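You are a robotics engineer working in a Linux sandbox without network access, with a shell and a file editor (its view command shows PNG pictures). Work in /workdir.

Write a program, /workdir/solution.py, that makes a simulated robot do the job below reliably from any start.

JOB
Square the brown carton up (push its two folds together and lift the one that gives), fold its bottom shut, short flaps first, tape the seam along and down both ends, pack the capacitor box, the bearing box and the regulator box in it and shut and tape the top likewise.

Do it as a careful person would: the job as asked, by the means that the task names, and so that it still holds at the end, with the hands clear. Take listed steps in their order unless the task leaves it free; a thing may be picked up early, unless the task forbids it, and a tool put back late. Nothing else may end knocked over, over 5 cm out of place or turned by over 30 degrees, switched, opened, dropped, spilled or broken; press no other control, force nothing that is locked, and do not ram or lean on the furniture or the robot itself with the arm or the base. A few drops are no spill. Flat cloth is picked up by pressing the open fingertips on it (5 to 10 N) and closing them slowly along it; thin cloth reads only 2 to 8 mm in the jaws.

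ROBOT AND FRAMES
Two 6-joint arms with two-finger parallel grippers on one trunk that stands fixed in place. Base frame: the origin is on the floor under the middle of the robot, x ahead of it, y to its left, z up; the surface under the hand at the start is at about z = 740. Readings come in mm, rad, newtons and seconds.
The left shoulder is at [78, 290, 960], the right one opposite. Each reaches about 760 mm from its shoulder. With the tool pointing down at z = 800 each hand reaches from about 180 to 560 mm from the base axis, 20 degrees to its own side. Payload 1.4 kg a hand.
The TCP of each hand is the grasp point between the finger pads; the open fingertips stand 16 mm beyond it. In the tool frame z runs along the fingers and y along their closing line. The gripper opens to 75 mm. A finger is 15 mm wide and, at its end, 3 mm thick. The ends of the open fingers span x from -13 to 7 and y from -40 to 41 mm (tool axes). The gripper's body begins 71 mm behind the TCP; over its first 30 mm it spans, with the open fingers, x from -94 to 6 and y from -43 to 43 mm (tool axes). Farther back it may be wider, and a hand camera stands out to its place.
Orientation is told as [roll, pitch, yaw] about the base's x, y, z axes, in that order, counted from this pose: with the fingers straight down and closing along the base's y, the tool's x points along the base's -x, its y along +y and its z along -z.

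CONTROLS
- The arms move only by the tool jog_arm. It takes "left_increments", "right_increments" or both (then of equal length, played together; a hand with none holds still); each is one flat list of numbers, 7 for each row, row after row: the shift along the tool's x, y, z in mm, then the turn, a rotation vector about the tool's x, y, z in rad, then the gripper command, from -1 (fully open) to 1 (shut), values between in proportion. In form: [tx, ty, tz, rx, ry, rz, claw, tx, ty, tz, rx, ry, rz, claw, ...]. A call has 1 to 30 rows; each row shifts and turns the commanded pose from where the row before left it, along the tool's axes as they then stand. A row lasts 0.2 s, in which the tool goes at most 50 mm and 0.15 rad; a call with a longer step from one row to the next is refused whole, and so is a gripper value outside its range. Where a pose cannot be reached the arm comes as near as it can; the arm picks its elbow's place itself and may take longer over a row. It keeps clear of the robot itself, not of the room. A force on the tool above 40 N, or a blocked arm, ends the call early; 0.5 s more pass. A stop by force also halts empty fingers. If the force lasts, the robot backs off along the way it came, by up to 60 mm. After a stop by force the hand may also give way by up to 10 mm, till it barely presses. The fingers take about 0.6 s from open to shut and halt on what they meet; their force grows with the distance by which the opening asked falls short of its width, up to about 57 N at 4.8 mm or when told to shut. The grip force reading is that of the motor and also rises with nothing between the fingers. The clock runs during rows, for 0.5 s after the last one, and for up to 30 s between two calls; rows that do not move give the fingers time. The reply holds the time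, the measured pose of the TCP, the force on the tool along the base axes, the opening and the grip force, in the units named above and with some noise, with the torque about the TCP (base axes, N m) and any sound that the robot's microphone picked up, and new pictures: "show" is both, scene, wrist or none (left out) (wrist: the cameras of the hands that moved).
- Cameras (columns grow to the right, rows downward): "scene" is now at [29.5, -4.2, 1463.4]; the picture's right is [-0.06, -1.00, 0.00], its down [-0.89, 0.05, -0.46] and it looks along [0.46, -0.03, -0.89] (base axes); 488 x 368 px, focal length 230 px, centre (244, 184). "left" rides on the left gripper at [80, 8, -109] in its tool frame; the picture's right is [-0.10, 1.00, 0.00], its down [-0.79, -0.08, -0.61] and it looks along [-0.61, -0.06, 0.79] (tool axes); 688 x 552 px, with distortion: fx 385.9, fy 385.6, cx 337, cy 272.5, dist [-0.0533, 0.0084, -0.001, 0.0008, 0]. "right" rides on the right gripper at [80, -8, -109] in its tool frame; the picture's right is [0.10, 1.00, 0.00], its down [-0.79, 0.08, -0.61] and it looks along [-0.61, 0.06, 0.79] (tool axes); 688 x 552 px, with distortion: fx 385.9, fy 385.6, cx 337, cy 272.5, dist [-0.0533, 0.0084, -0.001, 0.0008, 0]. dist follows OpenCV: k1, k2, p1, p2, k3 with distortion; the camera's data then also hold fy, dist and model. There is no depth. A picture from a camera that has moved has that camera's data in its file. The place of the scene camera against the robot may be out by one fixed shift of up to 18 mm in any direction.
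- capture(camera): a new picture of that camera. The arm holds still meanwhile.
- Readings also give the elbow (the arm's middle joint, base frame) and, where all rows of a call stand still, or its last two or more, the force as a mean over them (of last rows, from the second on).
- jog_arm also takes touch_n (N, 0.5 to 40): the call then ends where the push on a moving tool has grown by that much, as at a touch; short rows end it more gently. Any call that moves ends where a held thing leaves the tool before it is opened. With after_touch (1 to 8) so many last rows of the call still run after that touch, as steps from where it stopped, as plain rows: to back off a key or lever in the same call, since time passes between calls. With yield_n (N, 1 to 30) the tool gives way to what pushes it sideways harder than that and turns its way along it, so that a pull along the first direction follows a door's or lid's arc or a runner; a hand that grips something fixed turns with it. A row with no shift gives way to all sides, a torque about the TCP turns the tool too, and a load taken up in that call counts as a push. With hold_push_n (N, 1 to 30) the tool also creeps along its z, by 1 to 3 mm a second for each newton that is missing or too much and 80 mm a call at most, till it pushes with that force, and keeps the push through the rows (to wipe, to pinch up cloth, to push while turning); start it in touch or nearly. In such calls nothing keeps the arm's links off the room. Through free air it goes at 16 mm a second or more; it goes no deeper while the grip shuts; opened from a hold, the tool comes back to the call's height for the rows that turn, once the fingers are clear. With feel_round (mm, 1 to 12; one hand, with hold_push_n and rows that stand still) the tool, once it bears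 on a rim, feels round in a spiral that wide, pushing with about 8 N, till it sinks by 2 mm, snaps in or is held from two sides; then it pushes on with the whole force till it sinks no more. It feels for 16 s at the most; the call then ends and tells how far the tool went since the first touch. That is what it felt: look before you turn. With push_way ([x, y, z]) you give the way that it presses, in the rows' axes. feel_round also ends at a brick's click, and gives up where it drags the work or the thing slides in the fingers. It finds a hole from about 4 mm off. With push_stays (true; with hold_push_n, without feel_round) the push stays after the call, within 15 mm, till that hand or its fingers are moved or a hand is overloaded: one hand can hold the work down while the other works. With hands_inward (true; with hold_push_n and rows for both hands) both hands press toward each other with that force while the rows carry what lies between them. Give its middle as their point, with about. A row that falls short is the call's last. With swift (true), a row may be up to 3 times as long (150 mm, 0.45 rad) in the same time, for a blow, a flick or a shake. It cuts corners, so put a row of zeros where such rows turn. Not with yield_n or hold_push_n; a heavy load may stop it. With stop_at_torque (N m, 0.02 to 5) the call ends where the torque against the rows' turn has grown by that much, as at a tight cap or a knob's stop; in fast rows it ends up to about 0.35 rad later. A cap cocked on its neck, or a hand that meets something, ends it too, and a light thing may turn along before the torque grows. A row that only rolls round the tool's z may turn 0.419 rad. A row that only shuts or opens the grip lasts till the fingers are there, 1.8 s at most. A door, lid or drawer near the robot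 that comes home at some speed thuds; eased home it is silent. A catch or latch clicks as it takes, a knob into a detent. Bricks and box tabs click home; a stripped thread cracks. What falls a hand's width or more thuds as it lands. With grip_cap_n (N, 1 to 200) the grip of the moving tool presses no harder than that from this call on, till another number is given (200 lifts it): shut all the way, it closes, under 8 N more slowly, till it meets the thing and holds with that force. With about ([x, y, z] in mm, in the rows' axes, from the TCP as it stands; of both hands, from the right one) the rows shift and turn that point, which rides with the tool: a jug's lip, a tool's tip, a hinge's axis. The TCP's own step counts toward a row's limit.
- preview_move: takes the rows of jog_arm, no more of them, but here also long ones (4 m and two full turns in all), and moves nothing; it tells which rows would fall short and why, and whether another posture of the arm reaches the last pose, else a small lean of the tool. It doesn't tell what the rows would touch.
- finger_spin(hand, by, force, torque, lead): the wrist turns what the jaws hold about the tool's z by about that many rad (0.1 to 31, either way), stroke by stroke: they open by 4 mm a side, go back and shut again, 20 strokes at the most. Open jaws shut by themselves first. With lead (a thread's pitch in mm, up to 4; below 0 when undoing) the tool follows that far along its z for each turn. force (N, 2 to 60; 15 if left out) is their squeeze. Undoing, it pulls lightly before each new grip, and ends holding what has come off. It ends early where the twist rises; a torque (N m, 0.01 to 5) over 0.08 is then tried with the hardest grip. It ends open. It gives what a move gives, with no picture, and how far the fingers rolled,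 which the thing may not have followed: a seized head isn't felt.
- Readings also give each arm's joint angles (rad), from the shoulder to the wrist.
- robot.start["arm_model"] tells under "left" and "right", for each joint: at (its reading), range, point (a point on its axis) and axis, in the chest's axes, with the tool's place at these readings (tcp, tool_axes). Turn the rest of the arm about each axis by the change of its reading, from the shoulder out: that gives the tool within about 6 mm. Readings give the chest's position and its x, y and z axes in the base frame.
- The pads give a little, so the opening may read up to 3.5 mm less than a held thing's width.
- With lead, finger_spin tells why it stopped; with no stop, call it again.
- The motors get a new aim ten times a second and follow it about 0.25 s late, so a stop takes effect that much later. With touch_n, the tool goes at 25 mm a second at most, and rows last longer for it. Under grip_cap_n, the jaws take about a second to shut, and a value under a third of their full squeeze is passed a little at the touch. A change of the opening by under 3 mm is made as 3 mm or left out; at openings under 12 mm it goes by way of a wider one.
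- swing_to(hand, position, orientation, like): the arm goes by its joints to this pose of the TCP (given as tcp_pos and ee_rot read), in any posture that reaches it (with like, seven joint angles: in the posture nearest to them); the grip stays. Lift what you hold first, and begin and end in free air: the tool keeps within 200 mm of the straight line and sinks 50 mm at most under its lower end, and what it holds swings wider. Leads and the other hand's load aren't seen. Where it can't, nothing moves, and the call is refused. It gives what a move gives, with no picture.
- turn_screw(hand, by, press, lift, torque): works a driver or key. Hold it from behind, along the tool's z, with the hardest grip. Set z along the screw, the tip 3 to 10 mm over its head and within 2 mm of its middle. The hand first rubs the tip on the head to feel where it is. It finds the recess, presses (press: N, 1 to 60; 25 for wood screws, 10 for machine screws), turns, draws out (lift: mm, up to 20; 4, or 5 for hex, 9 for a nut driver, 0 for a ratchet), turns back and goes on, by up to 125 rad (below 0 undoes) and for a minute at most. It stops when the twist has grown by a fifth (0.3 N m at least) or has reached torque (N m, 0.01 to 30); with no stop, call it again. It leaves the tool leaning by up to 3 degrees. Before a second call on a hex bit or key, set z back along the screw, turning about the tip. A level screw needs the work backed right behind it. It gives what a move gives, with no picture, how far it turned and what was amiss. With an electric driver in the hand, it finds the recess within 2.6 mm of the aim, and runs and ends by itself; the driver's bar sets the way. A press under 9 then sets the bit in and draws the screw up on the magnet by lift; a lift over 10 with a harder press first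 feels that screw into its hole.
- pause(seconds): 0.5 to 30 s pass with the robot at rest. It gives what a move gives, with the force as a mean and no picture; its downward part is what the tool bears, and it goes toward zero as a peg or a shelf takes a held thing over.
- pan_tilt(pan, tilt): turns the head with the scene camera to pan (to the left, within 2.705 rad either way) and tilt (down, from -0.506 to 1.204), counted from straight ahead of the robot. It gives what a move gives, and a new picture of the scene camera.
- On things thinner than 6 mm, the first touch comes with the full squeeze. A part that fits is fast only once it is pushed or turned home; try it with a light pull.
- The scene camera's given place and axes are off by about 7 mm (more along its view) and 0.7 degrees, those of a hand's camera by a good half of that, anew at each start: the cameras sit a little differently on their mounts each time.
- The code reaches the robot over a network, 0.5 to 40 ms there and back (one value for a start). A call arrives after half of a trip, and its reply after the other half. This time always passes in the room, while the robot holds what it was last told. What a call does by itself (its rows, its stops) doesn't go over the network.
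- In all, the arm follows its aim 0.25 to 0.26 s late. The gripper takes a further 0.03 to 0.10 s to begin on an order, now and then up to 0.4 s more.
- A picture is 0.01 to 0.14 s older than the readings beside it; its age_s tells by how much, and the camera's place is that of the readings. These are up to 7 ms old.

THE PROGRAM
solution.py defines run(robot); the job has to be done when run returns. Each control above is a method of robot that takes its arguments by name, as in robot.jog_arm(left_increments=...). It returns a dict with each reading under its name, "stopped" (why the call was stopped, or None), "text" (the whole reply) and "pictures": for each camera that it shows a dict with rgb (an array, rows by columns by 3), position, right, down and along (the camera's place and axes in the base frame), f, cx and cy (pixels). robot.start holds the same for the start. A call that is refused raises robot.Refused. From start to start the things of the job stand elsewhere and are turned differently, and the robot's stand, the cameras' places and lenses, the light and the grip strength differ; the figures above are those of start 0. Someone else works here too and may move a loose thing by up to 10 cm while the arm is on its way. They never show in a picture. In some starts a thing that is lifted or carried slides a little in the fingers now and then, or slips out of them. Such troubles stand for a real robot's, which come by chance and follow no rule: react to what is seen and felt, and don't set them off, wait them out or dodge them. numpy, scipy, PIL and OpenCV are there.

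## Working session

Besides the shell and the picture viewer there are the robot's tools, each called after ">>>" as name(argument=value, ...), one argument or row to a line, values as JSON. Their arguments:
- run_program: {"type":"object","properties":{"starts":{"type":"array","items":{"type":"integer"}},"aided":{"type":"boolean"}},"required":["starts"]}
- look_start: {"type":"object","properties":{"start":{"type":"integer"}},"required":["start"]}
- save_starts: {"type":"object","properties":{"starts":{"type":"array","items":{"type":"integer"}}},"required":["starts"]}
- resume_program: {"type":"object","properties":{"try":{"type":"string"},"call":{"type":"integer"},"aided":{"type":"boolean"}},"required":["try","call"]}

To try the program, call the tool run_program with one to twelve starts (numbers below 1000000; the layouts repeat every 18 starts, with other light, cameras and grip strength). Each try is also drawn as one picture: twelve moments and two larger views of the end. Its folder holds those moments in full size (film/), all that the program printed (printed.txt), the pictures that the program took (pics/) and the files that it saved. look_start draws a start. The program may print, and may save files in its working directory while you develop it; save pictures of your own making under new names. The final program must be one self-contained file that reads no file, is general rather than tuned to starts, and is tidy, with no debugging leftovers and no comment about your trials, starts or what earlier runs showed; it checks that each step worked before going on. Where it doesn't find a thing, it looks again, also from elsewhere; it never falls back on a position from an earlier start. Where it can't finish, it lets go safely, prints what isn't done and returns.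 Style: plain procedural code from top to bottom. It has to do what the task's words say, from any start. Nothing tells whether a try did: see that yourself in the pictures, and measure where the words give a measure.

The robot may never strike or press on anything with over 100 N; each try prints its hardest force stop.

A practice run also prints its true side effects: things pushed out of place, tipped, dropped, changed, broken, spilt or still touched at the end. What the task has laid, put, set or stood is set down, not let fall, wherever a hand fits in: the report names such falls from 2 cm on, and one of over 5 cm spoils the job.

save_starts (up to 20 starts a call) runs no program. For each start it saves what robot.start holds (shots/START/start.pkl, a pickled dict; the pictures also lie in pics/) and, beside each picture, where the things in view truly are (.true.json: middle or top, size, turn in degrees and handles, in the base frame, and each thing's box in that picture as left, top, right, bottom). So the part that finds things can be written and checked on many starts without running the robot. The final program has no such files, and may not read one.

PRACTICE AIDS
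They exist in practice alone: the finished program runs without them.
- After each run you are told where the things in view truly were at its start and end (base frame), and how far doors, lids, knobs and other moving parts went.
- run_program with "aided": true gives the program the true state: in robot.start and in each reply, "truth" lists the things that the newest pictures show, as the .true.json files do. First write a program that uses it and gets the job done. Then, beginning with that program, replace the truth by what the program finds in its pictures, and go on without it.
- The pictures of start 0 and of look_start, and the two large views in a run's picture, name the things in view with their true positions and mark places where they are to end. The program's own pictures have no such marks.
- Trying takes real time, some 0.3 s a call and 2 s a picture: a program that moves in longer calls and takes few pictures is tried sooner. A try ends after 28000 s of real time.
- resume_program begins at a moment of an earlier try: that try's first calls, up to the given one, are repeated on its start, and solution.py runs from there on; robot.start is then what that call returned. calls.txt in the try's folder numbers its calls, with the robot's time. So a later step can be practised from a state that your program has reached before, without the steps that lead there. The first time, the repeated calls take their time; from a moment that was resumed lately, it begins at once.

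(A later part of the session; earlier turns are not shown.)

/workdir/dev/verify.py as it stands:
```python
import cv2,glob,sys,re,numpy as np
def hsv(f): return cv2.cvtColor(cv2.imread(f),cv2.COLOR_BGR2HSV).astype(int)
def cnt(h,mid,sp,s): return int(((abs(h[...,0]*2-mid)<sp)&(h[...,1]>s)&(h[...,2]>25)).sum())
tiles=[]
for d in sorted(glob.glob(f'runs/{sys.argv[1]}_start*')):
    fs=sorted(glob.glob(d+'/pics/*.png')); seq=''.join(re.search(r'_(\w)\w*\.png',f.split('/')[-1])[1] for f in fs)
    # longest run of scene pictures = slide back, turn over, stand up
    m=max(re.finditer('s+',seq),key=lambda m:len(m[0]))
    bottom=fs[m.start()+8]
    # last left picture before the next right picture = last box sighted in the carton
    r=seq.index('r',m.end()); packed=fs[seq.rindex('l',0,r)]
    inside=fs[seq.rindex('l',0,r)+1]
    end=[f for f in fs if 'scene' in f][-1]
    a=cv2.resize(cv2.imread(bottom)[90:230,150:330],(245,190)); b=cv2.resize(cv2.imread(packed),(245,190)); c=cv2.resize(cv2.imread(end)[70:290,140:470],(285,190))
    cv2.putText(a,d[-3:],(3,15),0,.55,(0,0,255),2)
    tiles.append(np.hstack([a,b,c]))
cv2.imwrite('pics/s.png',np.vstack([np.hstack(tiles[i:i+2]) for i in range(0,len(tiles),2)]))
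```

View /workdir/pics/s.png

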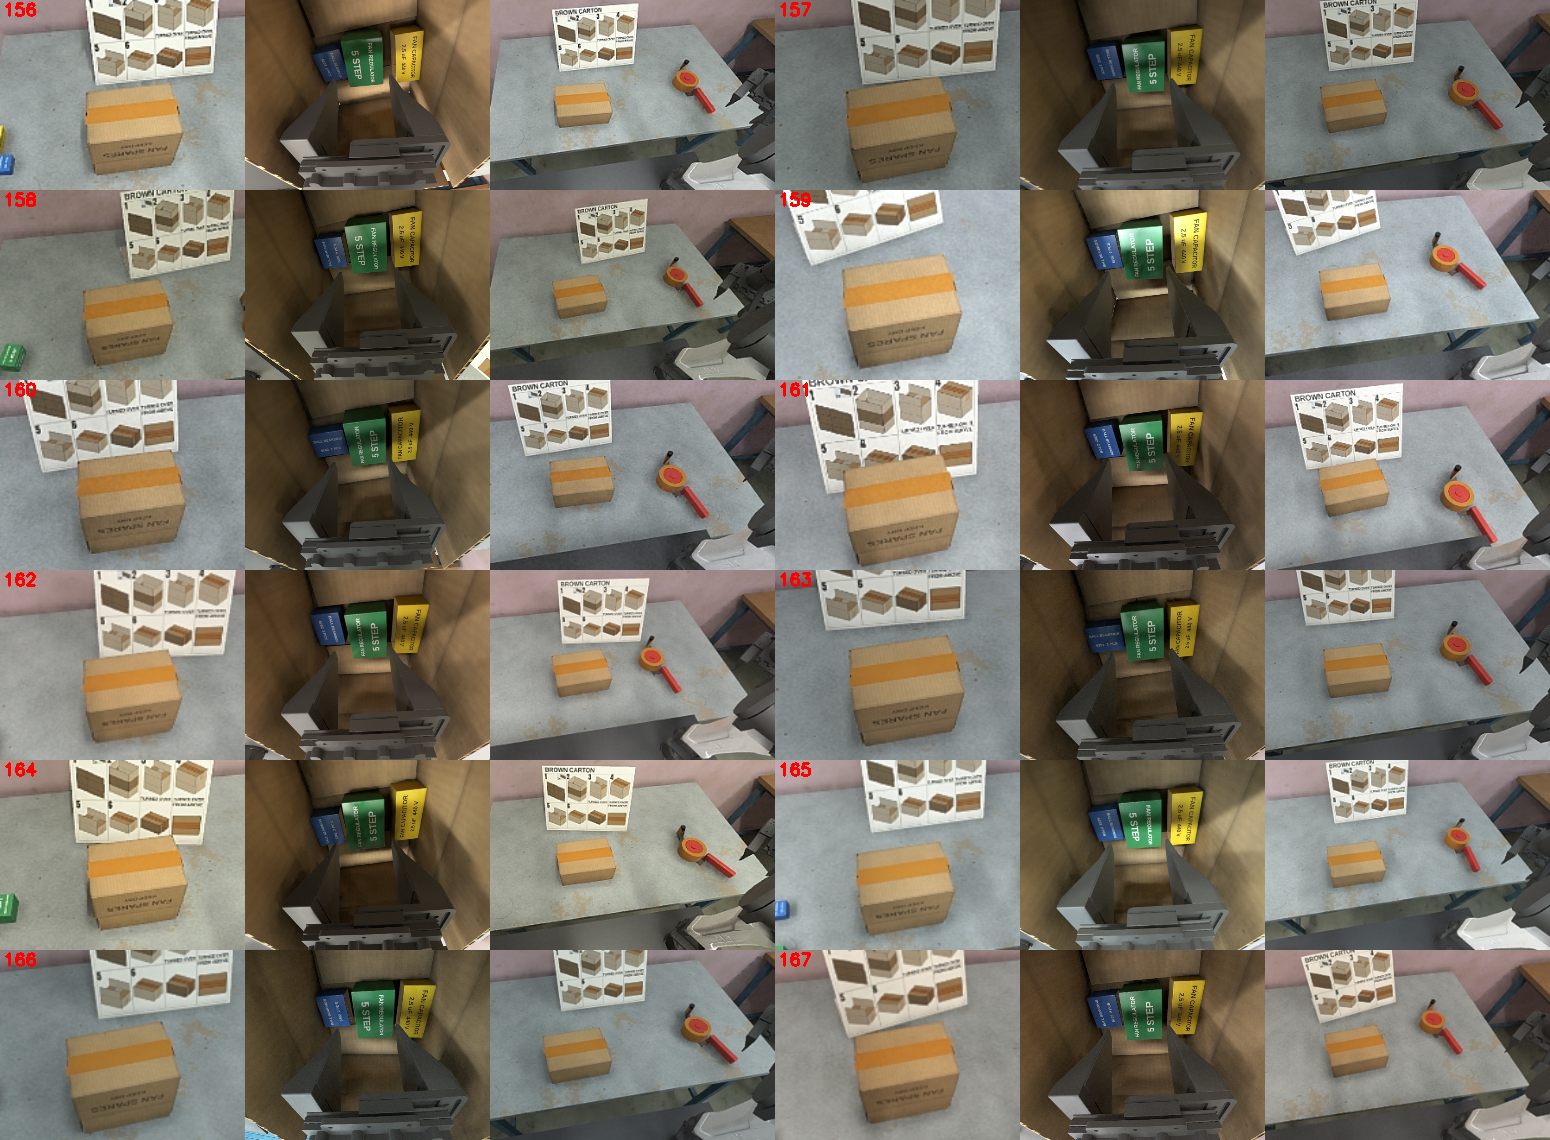

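>>> run_program(
  starts=[168,169,170,171,172,173,4021,51234,220007,483915,700122,914768],
)

```text
start 168: the program ran to its end; ended at 938 s after 664 calls; force stops 0; side effects: none; picture: runs/132_start168/film.png
truly, at the start (base frame, mm): brown carton middle [375.0, -150.0, 742.0], turned -81.0 degrees; capacitor box middle [348.0, 160.0, 758.0], turned -73.0 degrees; brown carton inside top [331.0, -157.0, 818.0], turned -81.0 degrees; bearing box middle [414.0, 45.0, 754.0], turned 22.0 degrees; regulator box middle [502.0, 148.0, 762.0], turned 177.0 degrees; brown carton back wall middle [399.0, -298.0, 751.0], turned to 178.0 degrees (shut 90.0, open 0.0); brown carton back bottom flap middle [311.0, -312.0, 751.0], turned to 0.0 degrees (shut 90.0, open 0.0); brown carton left wall middle [369.0, -115.0, 748.0], turned to 2.0 degrees (shut 90.0, open 0.0); brown carton back top flap middle [487.0, -283.0, 751.0], turned to 0.0 degrees (shut 90.0, open 0.0); brown carton front bottom flap middle [287.0, -164.0, 742.0], turned to 0.0 degrees (shut 90.0, open 0.0); brown carton left bottom flap middle [285.0, -129.0, 748.0], turned to 0.0 degrees (shut 90.0, open 0.0); brown carton front top flap middle [463.0, -135.0, 742.0], turned to 0.0 degrees (shut 90.0, open 0.0); brown carton left top flap middle [453.0, -101.0, 748.0], turned to 0.0 degrees (shut 90.0, open 0.0); carton leaflet middle [707.0, -111.0, 873.0], turned -91.0 degrees; red tape gun middle [537.0, -582.0, 769.0], turned 17.0 degrees
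truly, at the end (base frame, mm): brown carton middle [508.0, -65.0, 792.0], turned -87.0 degrees; brown carton left wall middle [426.0, 40.0, 792.0], turned to 87.4 degrees (shut 90.0, open 0.0); red tape gun middle [547.0, -604.0, 769.0], turned 17.0 degrees; brown carton left top flap middle [430.0, 2.0, 836.0], turned to 95.3 degrees (shut 90.0, open 0.0)
truly, parts that move: brown carton back wall turns from 90 (shut) to 0 (open) degrees: 178 at the start, 45 to 178 on the way, 92.6 at the end; brown carton back bottom flap turns from 90 (shut) to 0 (open) degrees: 0 at the start, -5.9 to 90.4 on the way, 90.2 at the end; brown carton left wall turns from 90 (shut) to 0 (open) degrees: 2 at the start, 2 to 135 on the way, 87.4 at the end; brown carton back top flap turns from 90 (shut) to 0 (open) degrees: 0 at the start, -5.4 to 90.4 on the way, 90.3 at the end; brown carton front bottom flap turns from 90 (shut) to 0 (open) degrees: 0 at the start, -10.1 to 90.5 on the way, 90.2 at the end; brown carton left bottom flap turns from 90 (shut) to 0 (open) degrees: 0 at the start, 0 to 172 on the way, 91.6 at the end; brown carton front top flap turns from 90 (shut) to 0 (open) degrees: 0 at the start, -5.9 to 90.4 on the way, 90.4 at the end; brown carton left top flap turns from 90 (shut) to 0 (open) degrees: 0 at the start, 0 to 172 on the way, 95.3 at the end
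The carton is packed, shut and taped.

start 169: the program ran to its end; ended at 945 s after 637 calls; force stops 0; side effects: none; picture: runs/132_start169/film.png
truly, at the start (base frame, mm): brown carton middle [340.0, -215.0, 742.0], turned -99.0 degrees; capacitor box middle [398.0, 137.0, 758.0], turned -139.0 degrees; brown carton inside top [296.0, -208.0, 818.0], turned -99.0 degrees; bearing box middle [274.0, 27.0, 754.0], turned -77.0 degrees; regulator box middle [506.0, 126.0, 762.0], turned 81.0 degrees; brown carton left wall middle [346.0, -180.0, 748.0], turned to 2.0 degrees (shut 90.0, open 0.0); brown carton left bottom flap middle [262.0, -166.0, 748.0], turned to 0.0 degrees (shut 90.0, open 0.0); brown carton front bottom flap middle [253.0, -200.0, 742.0], turned to 0.0 degrees (shut 90.0, open 0.0); brown carton left top flap middle [430.0, -194.0, 748.0], turned to 0.0 degrees (shut 90.0, open 0.0); brown carton front top flap middle [428.0, -229.0, 742.0], turned to 0.0 degrees (shut 90.0, open 0.0); brown carton back wall middle [316.0, -363.0, 751.0], turned to 178.0 degrees (shut 90.0, open 0.0); brown carton back bottom flap middle [228.0, -348.0, 751.0], turned to 0.0 degrees (shut 90.0, open 0.0); brown carton back top flap middle [404.0, -377.0, 751.0], turned to 0.0 degrees (shut 90.0, open 0.0); carton leaflet middle [719.0, -250.0, 873.0], turned -90.0 degrees; red tape gun middle [354.0, -616.0, 769.0], turned 10.0 degrees
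truly, at the end (base frame, mm): brown carton middle [510.0, -63.0, 792.0], turned -88.0 degrees; red tape gun middle [357.0, -627.0, 769.0], turned 10.0 degrees; brown carton left wall middle [429.0, 43.0, 792.0], turned to 87.4 degrees (shut 90.0, open 0.0); brown carton left top flap middle [432.0, 5.0, 836.0], turned to 95.1 degrees (shut 90.0, open 0.0)
truly, parts that move: brown carton left wall turns from 90 (shut) to 0 (open) degrees: 2 at the start, 2 to 134.8 on the way, 87.4 at the end; brown carton left bottom flap turns from 90 (shut) to 0 (open) degrees: 0 at the start, 0 to 172 on the way, 89.8 at the end; brown carton front bottom flap turns from 90 (shut) to 0 (open) degrees: 0 at the start, -4.2 to 90.4 on the way, 90.1 at the end; brown carton left top flap turns from 90 (shut) to 0 (open) degrees: 0 at the start, -2.3 to 172 on the way, 95.1 at the end; brown carton front top flap turns from 90 (shut) to 0 (open) degrees: 0 at the start, -5.3 to 90.5 on the way, 90.4 at the end; brown carton back wall turns from 90 (shut) to 0 (open) degrees: 178 at the start, 45.2 to 178 on the way, 92.6 at the end; brown carton back bottom flap turns from 90 (shut) to 0 (open) degrees: 0 at the start, -5.9 to 90.5 on the way, 90.2 at the end; brown carton back top flap turns from 90 (shut) to 0 (open) degrees: 0 at the start, -3.3 to 90.4 on the way, 90.4 at the end
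The carton is packed, shut and taped.

start 170: the program ran to its end; ended at 1030 s after 716 calls; force stops 0; side effects: none; picture: runs/132_start170/film.png
truly, at the start (base frame, mm): brown carton middle [539.0, -193.0, 742.0], turned -103.0 degrees; capacitor box middle [351.0, -29.0, 758.0], turned 142.0 degrees; brown carton inside top [496.0, -183.0, 818.0], turned -103.0 degrees; bearing box middle [372.0, 69.0, 754.0], turned 58.0 degrees; regulator box middle [543.0, 102.0, 762.0], turned -100.0 degrees; brown carton front bottom flap middle [453.0, -173.0, 742.0], turned to 0.0 degrees (shut 90.0, open 0.0); brown carton back bottom flap middle [418.0, -319.0, 751.0], turned to 0.0 degrees (shut 90.0, open 0.0); brown carton left bottom flap middle [464.0, -140.0, 748.0], turned to 0.0 degrees (shut 90.0, open 0.0); brown carton left wall middle [547.0, -159.0, 748.0], turned to 2.0 degrees (shut 90.0, open 0.0); brown carton back wall middle [505.0, -339.0, 751.0], turned to 178.0 degrees (shut 90.0, open 0.0); brown carton left top flap middle [630.0, -179.0, 748.0], turned to 0.0 degrees (shut 90.0, open 0.0); brown carton front top flap middle [626.0, -214.0, 742.0], turned to 0.0 degrees (shut 90.0, open 0.0); brown carton back top flap middle [591.0, -360.0, 751.0], turned to 0.0 degrees (shut 90.0, open 0.0)
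truly, at the end (base frame, mm): brown carton middle [512.0, -73.0, 792.0], turned -91.0 degrees; brown carton left wall middle [437.0, 37.0, 792.0], turned to 87.4 degrees (shut 90.0, open 0.0)
truly, parts that move: brown carton front bottom flap turns from 90 (shut) to 0 (open) degrees: 0 at the start, -11.4 to 90.3 on the way, 89.8 at the end; brown carton back bottom flap turns from 90 (shut) to 0 (open) degrees: 0 at the start, -2.8 to 90.3 on the way, 89.8 at the end; brown carton left bottom flap turns from 90 (shut) to 0 (open) degrees: 0 at the start, 0 to 168.6 on the way, 89.7 at the end; brown carton left wall turns from 90 (shut) to 0 (open) degrees: 2 at the start, 2 to 135 on the way, 87.4 at the end; brown carton back wall turns from 90 (shut) to 0 (open) degrees: 178 at the start, 45 to 178 on the way, 92.6 at the end; brown carton left top flap turns from 90 (shut) to 0 (open) degrees: 0 at the start, -2.3 to 165.8 on the way, 90 at the end; brown carton front top flap turns from 90 (shut) to 0 (open) degrees: 0 at the start, -2.4 to 90.3 on the way, 90.3 at the end; brown carton back top flap turns from 90 (shut) to 0 (open) degrees: 0 at the start, -12.3 to 90.3 on the way, 90.3 at the end
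The carton is packed, shut and taped.

start 171: the program ran to its end; ended at 947 s after 676 calls; force stops 0; side effects: none; picture: runs/132_start171/film.png
truly, at the start (base frame, mm): brown carton middle [476.0, -199.0, 742.0], turned -76.0 degrees; capacitor box middle [268.0, -6.0, 758.0], turned -163.0 degrees; brown carton inside top [433.0, -210.0, 818.0], turned -76.0 degrees; bearing box middle [277.0, -84.0, 754.0], turned -130.0 degrees; regulator box middle [531.0, 12.0, 762.0], turned -88.0 degrees; brown carton left bottom flap middle [385.0, -186.0, 748.0], turned to 0.0 degrees (shut 90.0, open 0.0); brown carton front bottom flap middle [390.0, -221.0, 742.0], turned to 0.0 degrees (shut 90.0, open 0.0); brown carton back bottom flap middle [428.0, -366.0, 751.0], turned to 0.0 degrees (shut 90.0, open 0.0); brown carton left wall middle [467.0, -165.0, 748.0], turned to 2.0 degrees (shut 90.0, open 0.0); brown carton back wall middle [514.0, -344.0, 751.0], turned to 178.0 degrees (shut 90.0, open 0.0); brown carton left top flap middle [550.0, -143.0, 748.0], turned to 0.0 degrees (shut 90.0, open 0.0); brown carton front top flap middle [562.0, -177.0, 742.0], turned to 0.0 degrees (shut 90.0, open 0.0); brown carton back top flap middle [600.0, -322.0, 751.0], turned to 0.0 degrees (shut 90.0, open 0.0); carton leaflet middle [740.0, -175.0, 873.0], turned -82.0 degrees
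truly, at the end (base frame, mm): brown carton middle [514.0, -66.0, 792.0], turned -89.0 degrees; red tape gun middle [368.0, -672.0, 769.0], turned 16.0 degrees; brown carton left wall middle [436.0, 41.0, 792.0], turned to 87.4 degrees (shut 90.0, open 0.0); brown carton left top flap middle [438.0, 3.0, 839.0], turned to 90.3 degrees (shut 90.0, open 0.0)
truly, parts that move: brown carton left bottom flap turns from 90 (shut) to 0 (open) degrees: 0 at the start, 0 to 169.9 on the way, 89.7 at the end; brown carton front bottom flap turns from 90 (shut) to 0 (open) degrees: 0 at the start, -6.4 to 90.3 on the way, 90 at the end; brown carton back bottom flap turns from 90 (shut) to 0 (open) degrees: 0 at the start, -4 to 90.3 on the way, 90.1 at the end; brown carton left wall turns from 90 (shut) to 0 (open) degrees: 2 at the start, 2 to 135 on the way, 87.4 at the end; brown carton back wall turns from 90 (shut) to 0 (open) degrees: 178 at the start, 45 to 178 on the way, 92.6 at the end; brown carton left top flap turns from 90 (shut) to 0 (open) degrees: 0 at the start, 0 to 172 on the way, 90.3 at the end; brown carton front top flap turns from 90 (shut) to 0 (open) degrees: 0 at the start, -5.2 to 90.3 on the way, 90.3 at the end; brown carton back top flap turns from 90 (shut) to 0 (open) degrees: 0 at the start, -7.5 to 90.3 on the way, 90.3 at the end
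The carton is packed, shut and taped.

start 172: the program ran to its end; ended at 823 s after 565 calls; force stops 0; side effects: none; picture: runs/132_start172/film.png
truly, at the start (base frame, mm): brown carton middle [290.0, -125.0, 742.0], turned -90.0 degrees; capacitor box middle [424.0, 26.0, 758.0], turned -12.0 degrees; brown carton inside top [245.0, -125.0, 818.0], turned -90.0 degrees; bearing box middle [283.0, 155.0, 754.0], turned -90.0 degrees; regulator box middle [427.0, 170.0, 762.0], turned -36.0 degrees; brown carton left wall middle [290.0, -90.0, 748.0], turned to 2.0 degrees (shut 90.0, open 0.0); brown carton left top flap middle [375.0, -90.0, 748.0], turned to 0.0 degrees (shut 90.0, open 0.0); brown carton back wall middle [290.0, -275.0, 751.0], turned to 178.0 degrees (shut 90.0, open 0.0); brown carton front bottom flap middle [201.0, -125.0, 742.0], turned to 0.0 degrees (shut 90.0, open 0.0); brown carton left bottom flap middle [205.0, -90.0, 748.0], turned to 0.0 degrees (shut 90.0, open 0.0); brown carton front top flap middle [379.0, -125.0, 742.0], turned to 0.0 degrees (shut 90.0, open 0.0); brown carton back bottom flap middle [201.0, -275.0, 751.0], turned to 0.0 degrees (shut 90.0, open 0.0); brown carton back top flap middle [379.0, -275.0, 751.0], turned to 0.0 degrees (shut 90.0, open 0.0); carton leaflet middle [669.0, -200.0, 873.0], turned -90.0 degrees
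truly, at the end (base frame, mm): brown carton middle [511.0, -72.0, 792.0], turned -89.0 degrees; red tape gun middle [299.0, -566.0, 769.0], turned 14.0 degrees; brown carton left wall middle [432.0, 35.0, 792.0], turned to 87.4 degrees (shut 90.0, open 0.0); brown carton left top flap middle [435.0, -3.0, 837.0], turned to 93.1 degrees (shut 90.0, open 0.0)
truly, parts that move: brown carton left wall turns from 90 (shut) to 0 (open) degrees: 2 at the start, 2 to 135 on the way, 87.4 at the end; brown carton left top flap turns from 90 (shut) to 0 (open) degrees: 0 at the start, 0 to 172 on the way, 93.1 at the end; brown carton back wall turns from 90 (shut) to 0 (open) degrees: 178 at the start, 45 to 178 on the way, 92.6 at the end; brown carton front bottom flap turns from 90 (shut) to 0 (open) degrees: 0 at the start, -9.1 to 90.4 on the way, 90 at the end; brown carton left bottom flap turns from 90 (shut) to 0 (open) degrees: 0 at the start, 0 to 172 on the way, 91 at the end; brown carton front top flap turns from 90 (shut) to 0 (open) degrees: 0 at the start, -2.6 to 90.4 on the way, 90.4 at the end; brown carton back bottom flap turns from 90 (shut) to 0 (open) degrees: 0 at the start, -3.6 to 90.4 on the way, 90.1 at the end; brown carton back top flap turns from 90 (shut) to 0 (open) degrees: 0 at the start, -8.9 to 90.3 on the way, 90.3 at the end
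The carton is packed, shut and taped.

start 173: the program ran to its end; ended at 967 s after 661 calls; force stops 0; side effects: none; picture: runs/132_start173/film.png
truly, at the start (base frame, mm): brown carton middle [340.0, -143.0, 742.0], turned -88.0 degrees; capacitor box middle [232.0, 101.0, 758.0], turned -39.0 degrees; brown carton inside top [296.0, -145.0, 818.0], turned -88.0 degrees; bearing box middle [504.0, 117.0, 754.0], turned 130.0 degrees; regulator box middle [437.0, 233.0, 762.0], turned -48.0 degrees; brown carton left wall middle [339.0, -108.0, 748.0], turned to 2.0 degrees (shut 90.0, open 0.0); brown carton left bottom flap middle [254.0, -112.0, 748.0], turned to 0.0 degrees (shut 90.0, open 0.0); brown carton front bottom flap middle [251.0, -147.0, 742.0], turned to 0.0 degrees (shut 90.0, open 0.0); brown carton left top flap middle [423.0, -105.0, 748.0], turned to 0.0 degrees (shut 90.0, open 0.0); brown carton front top flap middle [429.0, -140.0, 742.0], turned to 0.0 degrees (shut 90.0, open 0.0); brown carton back wall middle [346.0, -293.0, 751.0], turned to 178.0 degrees (shut 90.0, open 0.0); brown carton back bottom flap middle [258.0, -297.0, 751.0], turned to 0.0 degrees (shut 90.0, open 0.0); brown carton back top flap middle [435.0, -289.0, 751.0], turned to 0.0 degrees (shut 90.0, open 0.0); carton leaflet middle [710.0, -177.0, 873.0], turned -77.0 degrees
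truly, at the end (base frame, mm): brown carton middle [504.0, -62.0, 792.0], turned -86.0 degrees; red tape gun middle [362.0, -554.0, 769.0], turned -1.0 degrees; brown carton left wall middle [420.0, 42.0, 792.0], turned to 87.5 degrees (shut 90.0, open 0.0); brown carton left top flap middle [424.0, 4.0, 835.0], turned to 95.6 degrees (shut 90.0, open 0.0)
truly, parts that move: brown carton left wall turns from 90 (shut) to 0 (open) degrees: 2 at the start, 2 to 135 on the way, 87.5 at the end; brown carton left bottom flap turns from 90 (shut) to 0 (open) degrees: 0 at the start, 0 to 172 on the way, 89.9 at the end; brown carton front bottom flap turns from 90 (shut) to 0 (open) degrees: 0 at the start, -6.3 to 90.3 on the way, 90 at the end; brown carton left top flap turns from 90 (shut) to 0 (open) degrees: 0 at the start, 0 to 172 on the way, 95.6 at the end; brown carton front top flap turns from 90 (shut) to 0 (open) degrees: 0 at the start, -6.9 to 90.5 on the way, 90.4 at the end; brown carton back wall turns from 90 (shut) to 0 (open) degrees: 178 at the start, 45 to 178 on the way, 92.5 at the end; brown carton back bottom flap turns from 90 (shut) to 0 (open) degrees: 0 at the start, -4.2 to 90.3 on the way, 90.1 at the end; brown carton back top flap turns from 90 (shut) to 0 (open) degrees: 0 at the start, -3.1 to 90.4 on the way, 90.3 at the end
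The carton is packed, shut and taped.

start 4021: the program ran to its end; ended at 874 s after 601 calls; force stops 0; side effects: none; picture: runs/132_start4021/film.png
truly, at the start (base frame, mm): capacitor box middle [398.0, 137.0, 758.0], turned -139.0 degrees; brown carton inside top [296.0, -208.0, 818.0], turned -99.0 degrees; bearing box middle [274.0, 27.0, 754.0], turned -77.0 degrees; regulator box middle [506.0, 126.0, 762.0], turned 81.0 degrees; brown carton back wall middle [316.0, -363.0, 751.0], turned to 178.0 degrees (shut 90.0, open 0.0); brown carton back top flap middle [404.0, -377.0, 751.0], turned to 0.0 degrees (shut 90.0, open 0.0); brown carton front top flap middle [428.0, -229.0, 742.0], turned to 0.0 degrees (shut 90.0, open 0.0); brown carton left wall middle [346.0, -180.0, 748.0], turned to 2.0 degrees (shut 90.0, open 0.0); brown carton back bottom flap middle [228.0, -348.0, 751.0], turned to 0.0 degrees (shut 90.0, open 0.0); brown carton left top flap middle [430.0, -194.0, 748.0], turned to 0.0 degrees (shut 90.0, open 0.0); brown carton front bottom flap middle [253.0, -200.0, 742.0], turned to 0.0 degrees (shut 90.0, open 0.0); brown carton left bottom flap middle [262.0, -166.0, 748.0], turned to 0.0 degrees (shut 90.0, open 0.0); red tape gun middle [354.0, -616.0, 769.0], turned 10.0 degrees; carton leaflet middle [719.0, -250.0, 873.0], turned -90.0 degrees
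truly, at the end (base frame, mm): brown carton middle [509.0, -67.0, 792.0], turned -89.0 degrees; red tape gun middle [358.0, -626.0, 769.0], turned 9.0 degrees; brown carton left wall middle [430.0, 41.0, 792.0], turned to 87.4 degrees (shut 90.0, open 0.0); brown carton left top flap middle [433.0, 3.0, 836.0], turned to 94.8 degrees (shut 90.0, open 0.0)
truly, parts that move: brown carton back wall turns from 90 (shut) to 0 (open) degrees: 178 at the start, 45 to 178 on the way, 92.6 at the end; brown carton back top flap turns from 90 (shut) to 0 (open) degrees: 0 at the start, -3.1 to 90.4 on the way, 90.4 at the end; brown carton front top flap turns from 90 (shut) to 0 (open) degrees: 0 at the start, -5.9 to 90.5 on the way, 90.4 at the end; brown carton left wall turns from 90 (shut) to 0 (open) degrees: 2 at the start, 2 to 135 on the way, 87.4 at the end; brown carton back bottom flap turns from 90 (shut) to 0 (open) degrees: 0 at the start, -5.6 to 90.5 on the way, 90.2 at the end; brown carton left top flap turns from 90 (shut) to 0 (open) degrees: 0 at the start, -1 to 172 on the way, 94.8 at the end; brown carton front bottom flap turns from 90 (shut) to 0 (open) degrees: 0 at the start, -4.4 to 90.4 on the way, 90.2 at the end; brown carton left bottom flap turns from 90 (shut) to 0 (open) degrees: 0 at the start, 0 to 172 on the way, 91.7 at the end
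The carton is packed, shut and taped.

start 51234: the program ran to its end; ended at 856 s after 588 calls; force stops 0; side effects: none; picture: runs/132_start51234/film.png
truly, at the start (base frame, mm): brown carton middle [375.0, -150.0, 742.0], turned -81.0 degrees; capacitor box middle [348.0, 160.0, 758.0], turned -73.0 degrees; brown carton inside top [331.0, -157.0, 818.0], turned -81.0 degrees; bearing box middle [414.0, 45.0, 754.0], turned 22.0 degrees; regulator box middle [502.0, 148.0, 762.0], turned 177.0 degrees; brown carton front bottom flap middle [287.0, -164.0, 742.0], turned to 0.0 degrees (shut 90.0, open 0.0); brown carton left bottom flap middle [285.0, -129.0, 748.0], turned to 0.0 degrees (shut 90.0, open 0.0); brown carton left wall middle [369.0, -115.0, 748.0], turned to 2.0 degrees (shut 90.0, open 0.0); brown carton back bottom flap middle [311.0, -312.0, 751.0], turned to 0.0 degrees (shut 90.0, open 0.0); brown carton back wall middle [399.0, -298.0, 751.0], turned to 178.0 degrees (shut 90.0, open 0.0); brown carton front top flap middle [463.0, -135.0, 742.0], turned to 0.0 degrees (shut 90.0, open 0.0); brown carton left top flap middle [453.0, -101.0, 748.0], turned to 0.0 degrees (shut 90.0, open 0.0); brown carton back top flap middle [487.0, -283.0, 751.0], turned to 0.0 degrees (shut 90.0, open 0.0); carton leaflet middle [707.0, -111.0, 873.0], turned -91.0 degrees
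truly, at the end (base frame, mm): brown carton middle [510.0, -67.0, 792.0], turned -88.0 degrees; brown carton left wall middle [430.0, 39.0, 792.0], turned to 87.4 degrees (shut 90.0, open 0.0); red tape gun middle [545.0, -598.0, 769.0], turned 18.0 degrees; brown carton left top flap middle [433.0, 1.0, 836.0], turned to 94.5 degrees (shut 90.0, open 0.0)
truly, parts that move: brown carton front bottom flap turns from 90 (shut) to 0 (open) degrees: 0 at the start, -10.3 to 90.4 on the way, 90.2 at the end; brown carton left bottom flap turns from 90 (shut) to 0 (open) degrees: 0 at the start, 0 to 172 on the way, 90 at the end; brown carton left wall turns from 90 (shut) to 0 (open) degrees: 2 at the start, 2 to 135 on the way, 87.4 at the end; brown carton back bottom flap turns from 90 (shut) to 0 (open) degrees: 0 at the start, -6.1 to 90.3 on the way, 90.1 at the end; brown carton back wall turns from 90 (shut) to 0 (open) degrees: 178 at the start, 45 to 178 on the way, 92.6 at the end; brown carton front top flap turns from 90 (shut) to 0 (open) degrees: 0 at the start, -5.8 to 90.4 on the way, 90.4 at the end; brown carton left top flap turns from 90 (shut) to 0 (open) degrees: 0 at the start, 0 to 172 on the way, 94.5 at the end; brown carton back top flap turns from 90 (shut) to 0 (open) degrees: 0 at the start, -5 to 90.3 on the way, 90.3 at the end
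The carton is packed, shut and taped.

start 220007: the program ran to its end; ended at 1306 s after 878 calls; force stops 0; side effects: none; picture: runs/132_start220007/film.png
truly, at the start (base frame, mm): brown carton middle [340.0, -143.0, 742.0], turned -88.0 degrees; capacitor box middle [232.0, 101.0, 758.0], turned -39.0 degrees; brown carton inside top [296.0, -145.0, 818.0], turned -88.0 degrees; bearing box middle [504.0, 117.0, 754.0], turned 130.0 degrees; regulator box middle [437.0, 233.0, 762.0], turned -48.0 degrees; brown carton left wall middle [339.0, -108.0, 748.0], turned to 2.0 degrees (shut 90.0, open 0.0); brown carton front top flap middle [429.0, -140.0, 742.0], turned to 0.0 degrees (shut 90.0, open 0.0); brown carton left top flap middle [423.0, -105.0, 748.0], turned to 0.0 degrees (shut 90.0, open 0.0); brown carton back wall middle [346.0, -293.0, 751.0], turned to 178.0 degrees (shut 90.0, open 0.0); brown carton left bottom flap middle [254.0, -112.0, 748.0], turned to 0.0 degrees (shut 90.0, open 0.0); brown carton front bottom flap middle [251.0, -147.0, 742.0], turned to 0.0 degrees (shut 90.0, open 0.0); brown carton back top flap middle [435.0, -289.0, 751.0], turned to 0.0 degrees (shut 90.0, open 0.0); brown carton back bottom flap middle [258.0, -297.0, 751.0], turned to 0.0 degrees (shut 90.0, open 0.0); carton leaflet middle [710.0, -177.0, 873.0], turned -77.0 degrees; red tape gun middle [367.0, -548.0, 769.0], turned 3.0 degrees
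truly, at the end (base frame, mm): brown carton middle [502.0, -61.0, 793.0], turned -85.0 degrees; red tape gun middle [361.0, -556.0, 769.0], turned -1.0 degrees; brown carton left wall middle [416.0, 41.0, 793.0], turned to 87.4 degrees (shut 90.0, open 0.0); brown carton left top flap middle [421.0, 3.0, 836.0], turned to 95.0 degrees (shut 90.0, open 0.0)
truly, parts that move: brown carton left wall turns from 90 (shut) to 0 (open) degrees: 2 at the start, 2 to 135 on the way, 87.4 at the end; brown carton front top flap turns from 90 (shut) to 0 (open) degrees: 0 at the start, -6.8 to 90.5 on the way, 90.4 at the end; brown carton left top flap turns from 90 (shut) to 0 (open) degrees: 0 at the start, 0 to 172 on the way, 95 at the end; brown carton back wall turns from 90 (shut) to 0 (open) degrees: 178 at the start, 45 to 178 on the way, 92.6 at the end; brown carton left bottom flap turns from 90 (shut) to 0 (open) degrees: 0 at the start, -0.2 to 172 on the way, 92.1 at the end; brown carton front bottom flap turns from 90 (shut) to 0 (open) degrees: 0 at the start, -6.9 to 88.3 on the way, 88.3 at the end; brown carton back top flap turns from 90 (shut) to 0 (open) degrees: 0 at the start, -3.2 to 90.4 on the way, 90.3 at the end; brown carton back bottom flap turns from 90 (shut) to 0 (open) degrees: 0 at the start, -5 to 90.3 on the way, 90.1 at the end
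The carton is packed, shut and taped.

start 483915: the program ran to its end; ended at 1233 s after 905 calls; force stops 0; side effects: none; picture: runs/132_start483915/film.png
truly, at the start (base frame, mm): capacitor box middle [516.0, -5.0, 758.0], turned 11.0 degrees; brown carton inside top [482.0, -195.0, 818.0], turned -103.0 degrees; bearing box middle [303.0, -87.0, 754.0], turned 14.0 degrees; regulator box middle [454.0, 195.0, 762.0], turned -26.0 degrees; brown carton front bottom flap middle [439.0, -185.0, 742.0], turned to 0.0 degrees (shut 90.0, open 0.0); brown carton back bottom flap middle [405.0, -331.0, 751.0], turned to 0.0 degrees (shut 90.0, open 0.0); brown carton left bottom flap middle [451.0, -152.0, 748.0], turned to 0.0 degrees (shut 90.0, open 0.0); brown carton left wall middle [533.0, -171.0, 748.0], turned to 2.0 degrees (shut 90.0, open 0.0); brown carton back wall middle [491.0, -351.0, 751.0], turned to 178.0 degrees (shut 90.0, open 0.0); brown carton left top flap middle [616.0, -191.0, 748.0], turned to 0.0 degrees (shut 90.0, open 0.0); brown carton front top flap middle [612.0, -226.0, 742.0], turned to 0.0 degrees (shut 90.0, open 0.0); brown carton back top flap middle [578.0, -372.0, 751.0], turned to 0.0 degrees (shut 90.0, open 0.0)
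truly, at the end (base frame, mm): brown carton middle [509.0, -74.0, 793.0], turned -91.0 degrees; red tape gun middle [482.0, -616.0, 769.0], turned -7.0 degrees; brown carton left wall middle [434.0, 37.0, 793.0], turned to 87.4 degrees (shut 90.0, open 0.0); brown carton left top flap middle [435.0, -2.0, 838.0], turned to 92.5 degrees (shut 90.0, open 0.0)
truly, parts that move: brown carton front bottom flap turns from 90 (shut) to 0 (open) degrees: 0 at the start, -5.6 to 90.3 on the way, 89.6 at the end; brown carton back bottom flap turns from 90 (shut) to 0 (open) degrees: 0 at the start, -5.6 to 90.3 on the way, 89.6 at the end; brown carton left bottom flap turns from 90 (shut) to 0 (open) degrees: 0 at the start, 0 to 172 on the way, 89.7 at the end; brown carton left wall turns from 90 (shut) to 0 (open) degrees: 2 at the start, 2 to 135 on the way, 87.4 at the end; brown carton back wall turns from 90 (shut) to 0 (open) degrees: 178 at the start, 45 to 178 on the way, 92.6 at the end; brown carton left top flap turns from 90 (shut) to 0 (open) degrees: 0 at the start, -2.4 to 172 on the way, 92.5 at the end; brown carton front top flap turns from 90 (shut) to 0 (open) degrees: 0 at the start, -6.1 to 90.4 on the way, 90.4 at the end; brown carton back top flap turns from 90 (shut) to 0 (open) degrees: 0 at the start, -12.5 to 90.4 on the way, 90.4 at the end
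The carton is packed, shut and taped.

start 700122: the program ran to its end; ended at 890 s after 612 calls; force stops 0; side effects: none; picture: runs/132_start700122/film.png
truly, at the start (base frame, mm): brown carton middle [437.0, -228.0, 742.0], turned -83.0 degrees; capacitor box middle [405.0, -35.0, 758.0], turned -55.0 degrees; brown carton inside top [393.0, -233.0, 818.0], turned -83.0 degrees; bearing box middle [550.0, -30.0, 754.0], turned -40.0 degrees; regulator box middle [605.0, 68.0, 762.0], turned -153.0 degrees; brown carton left bottom flap middle [349.0, -203.0, 748.0], turned to 0.0 degrees (shut 90.0, open 0.0); brown carton front bottom flap middle [349.0, -239.0, 742.0], turned to 0.0 degrees (shut 90.0, open 0.0); brown carton back bottom flap middle [367.0, -387.0, 751.0], turned to 0.0 degrees (shut 90.0, open 0.0); brown carton left wall middle [433.0, -193.0, 748.0], turned to 2.0 degrees (shut 90.0, open 0.0); brown carton back wall middle [455.0, -377.0, 751.0], turned to 178.0 degrees (shut 90.0, open 0.0); brown carton left top flap middle [517.0, -183.0, 748.0], turned to 0.0 degrees (shut 90.0, open 0.0); brown carton front top flap middle [525.0, -217.0, 742.0], turned to 0.0 degrees (shut 90.0, open 0.0); brown carton back top flap middle [543.0, -366.0, 751.0], turned to 0.0 degrees (shut 90.0, open 0.0)
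truly, at the end (base frame, mm): brown carton middle [513.0, -82.0, 792.0], turned -92.0 degrees; red tape gun middle [489.0, -638.0, 769.0], turned 5.0 degrees; brown carton left wall middle [441.0, 30.0, 792.0], turned to 87.9 degrees (shut 90.0, open 0.0); brown carton right wall middle [431.0, -193.0, 792.0], turned to 87.9 degrees (shut 90.0, open 0.0)
truly, parts that move: brown carton left bottom flap turns from 90 (shut) to 0 (open) degrees: 0 at the start, 0 to 168.7 on the way, 89.7 at the end; brown carton front bottom flap turns from 90 (shut) to 0 (open) degrees: 0 at the start, -8.1 to 90.4 on the way, 90.1 at the end; brown carton back bottom flap turns from 90 (shut) to 0 (open) degrees: 0 at the start, -6 to 90.4 on the way, 90.1 at the end; brown carton left wall turns from 90 (shut) to 0 (open) degrees: 2 at the start, 2 to 133.2 on the way, 87.9 at the end; brown carton back wall turns from 90 (shut) to 0 (open) degrees: 178 at the start, 46.8 to 178 on the way, 92.1 at the end; brown carton left top flap turns from 90 (shut) to 0 (open) degrees: 0 at the start, -3.1 to 164.6 on the way, 91.5 at the end; brown carton front top flap turns from 90 (shut) to 0 (open) degrees: 0 at the start, -6.2 to 90.4 on the way, 90.3 at the end; brown carton back top flap turns from 90 (shut) to 0 (open) degrees: 0 at the start, -8.4 to 90.5 on the way, 90.5 at the end
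The carton is packed, shut and taped.

start 914768: the program ran to its end; ended at 863 s after 638 calls; force stops 0; side effects: none; picture: runs/132_start914768/film.png
truly, at the start (base frame, mm): brown carton middle [539.0, -193.0, 742.0], turned -103.0 degrees; capacitor box middle [351.0, -29.0, 758.0], turned 142.0 degrees; brown carton inside top [496.0, -183.0, 818.0], turned -103.0 degrees; bearing box middle [372.0, 69.0, 754.0], turned 58.0 degrees; regulator box middle [543.0, 102.0, 762.0], turned -100.0 degrees; brown carton front bottom flap middle [453.0, -173.0, 742.0], turned to 0.0 degrees (shut 90.0, open 0.0); brown carton left bottom flap middle [464.0, -140.0, 748.0], turned to 0.0 degrees (shut 90.0, open 0.0); brown carton back bottom flap middle [418.0, -319.0, 751.0], turned to 0.0 degrees (shut 90.0, open 0.0); brown carton right bottom flap middle [414.0, -354.0, 744.0], turned to -0.0 degrees (shut 90.0, open 0.0); brown carton left wall middle [547.0, -159.0, 748.0], turned to 2.0 degrees (shut 90.0, open 0.0); brown carton back wall middle [505.0, -339.0, 751.0], turned to 178.0 degrees (shut 90.0, open 0.0); brown carton left top flap middle [630.0, -179.0, 748.0], turned to 0.0 degrees (shut 90.0, open 0.0); brown carton front top flap middle [626.0, -214.0, 742.0], turned to 0.0 degrees (shut 90.0, open 0.0); brown carton back top flap middle [591.0, -360.0, 751.0], turned to 0.0 degrees (shut 90.0, open 0.0)
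truly, at the end (base frame, mm): brown carton middle [437.0, 47.0, 792.0], turned -87.0 degrees; capacitor box middle [418.0, 21.0, 764.0], turned 91.0 degrees; brown carton inside top [361.0, 43.0, 748.0], turned -87.0 degrees; bearing box middle [309.0, 28.0, 758.0], turned -89.0 degrees; regulator box middle [334.0, 284.0, 762.0], turned 179.0 degrees; brown carton left top flap middle [354.0, 153.0, 877.0], turned to -1.5 degrees (shut 90.0, open 0.0); brown carton left wall middle [355.0, 152.0, 792.0], turned to 87.4 degrees (shut 90.0, open 0.0); brown carton back top flap middle [285.0, 33.0, 881.0], turned to 0.9 degrees (shut 90.0, open 0.0); brown carton left bottom flap middle [358.0, 114.0, 746.0], turned to 89.9 degrees (shut 90.0, open 0.0); brown carton front top flap middle [437.0, 47.0, 881.0], turned to 0.7 degrees (shut 90.0, open 0.0); brown carton back wall middle [284.0, 33.0, 792.0], turned to 92.6 degrees (shut 90.0, open 0.0)
truly, parts that move: brown carton front bottom flap turns from 90 (shut) to 0 (open) degrees: 0 at the start, -12.7 to 90.3 on the way, 90.2 at the end; brown carton left bottom flap turns from 90 (shut) to 0 (open) degrees: 0 at the start, 0 to 170.3 on the way, 89.9 at the end; brown carton back bottom flap turns from 90 (shut) to 0 (open) degrees: 0 at the start, -1.8 to 90.3 on the way, 90.2 at the end; brown carton right bottom flap turns from 90 (shut) to 0 (open) degrees: -0 at the start, -0 to 155.6 on the way, 89.9 at the end; brown carton left wall turns from 90 (shut) to 0 (open) degrees: 2 at the start, 2 to 135 on the way, 87.4 at the end; brown carton back wall turns from 90 (shut) to 0 (open) degrees: 178 at the start, 45 to 178 on the way, 92.6 at the end; brown carton left top flap turns from 90 (shut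) to 0 (open) degrees: 0 at the start, -2.6 to 4.4 on the way, -1.5 at the end; brown carton front top flap turns from 90 (shut) to 0 (open) degrees: 0 at the start, -3.3 to 8.5 on the way, 0.7 at the end
Stopped because the carton was moved. Not done: pack the regulator box; fold the short flaps of the top; take the tape gun for the top; fold the far long flap of the top; fold the near long flap of the top; tape the top; lay the tape gun down after the top; slide the carton back after the top; put the tape gun back.
```

```bash
cd /workdir
ls runs/132_start914768/pics | grep png | tail -100 | sed 's/.png//' | tr '\n' ' '; cat dev/sh2.py; cat src/ft.py
```

```text
340_scene 342_left 345_left 349_scene 351_left 358_left 361_scene 362_scene 364_scene 366_scene 368_left 371_left 380_left 383_scene 385_left 387_left 391_scene 393_left 400_left 403_scene 404_scene 406_scene 408_scene 410_left 413_left 422_left 425_scene 427_left 429_left 433_scene 435_left 447_scene 448_scene 450_scene 452_scene 454_left 457_left 460_scene 462_left 465_left 469_scene 471_left 483_scene 484_scene 486_scene 488_scene 490_left 493_left 496_scene 498_left 500_left 504_scene 506_left 518_scene 519_scene 521_scene 523_scene 525_left 528_left 531_scene 533_left 535_left 539_scene 541_left 553_scene 554_scene 556_scene 558_scene 560_left 563_left 566_scene 568_left 570_left 574_scene 576_left 588_scene 589_scene 591_scene 593_scene 595_left 598_left 601_scene 603_left 605_left 609_scene 611_left 623_scene 624_scene 626_scene 628_scene 630_left 633_left 636_scene 638_left 640_left 644_scene 646_left 658_scene 660_right 667_scene import sys,glob,os,cv2,numpy as np
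# usage: sh2.py RUN.start a-b[,c] cols width [camera]  (the run's own pics/ folder)
a=sys.argv[1].split("."); run=f"/workdir/runs/{int(a[0]):03d}_start{a[1]}"
fs=[]
cam=sys.argv[5] if len(sys.argv)>5 else '*'
for p in sys.argv[2].split(','):
    lo,hi=(list(map(int,p.split('-')))*2)[:2] if '-' not in p else map(int,p.split('-'))
    fs+=[f for f in sorted(glob.glob(f'{run}/pics/*_{cam}.png')) if lo<=int(os.path.basename(f).split('_')[0])<=hi]
cols=int(sys.argv[3]); w=int(sys.argv[4]); h=w*4//5
W=np.zeros((-(-len(fs)//cols)*h,cols*w,3),np.uint8)
crop=[int(v) for v in os.environ.get('CROP','40,280,120,420').split(',')]
for i,f in enumerate(fs):
    im=cv2.imread(f)
    im=im[crop[0]:crop[1],crop[2]:crop[3]] if im.shape[1]==488 else im[::-1,::-1]
    im=cv2.resize(im,(w,h),interpolation=cv2.INTER_CUBIC if im.shape[1]<w else cv2.INTER_AREA)
    cv2.putText(im,os.path.basename(f)[:-4],(4,14),0,.5,(0,255,255),1)
    W[i//cols*h:i//cols*h+h,i%cols*w:i%cols*w+w]=im
cv2.imwrite('/workdir/pics/s.png',W); print(len(fs))
# offline harness for pictures of final (note-less) runs
exec(open('/workdir/src/vt.py').read())
import json
def picture(run,k,cam='scene'):
    a=run.split('.'); b=f'/workdir/runs/{int(a[0]):03d}_start{a[1]}/pics/{k:03d}_{cam}'
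    p={n:(np.array(v) if isinstance(v,list) else v) for n,v in json.load(open(b+'.json')).items()}
    p['rgb']=cv2.imread(b+'.png')[:,:,::-1].copy(); return p
def at_pose(hand,pose,gap=75):
    state['reading'].update({hand+'_tcp_pos':pose[0]-pose[1]@TIP,hand+'_ee_rot':Rotation.from_matrix(pose[1]@DOWN).as_euler('xyz'),hand+'_finger_gap':gap})
def fresh():
    class R: start={h+k:v for h in SIDE for k,v in (('_tcp_pos',vec(300,0,1000)),('_ee_rot',vec(0,0,0)))}
    _begin(R) if '_begin' in globals() else begin(R)
    for h in SIDE: at_pose(h,aside(h))
```

```bash
cd /workdir; python3 dev/sh2.py 132.914768 403-471 6 250
```

```text
23
```

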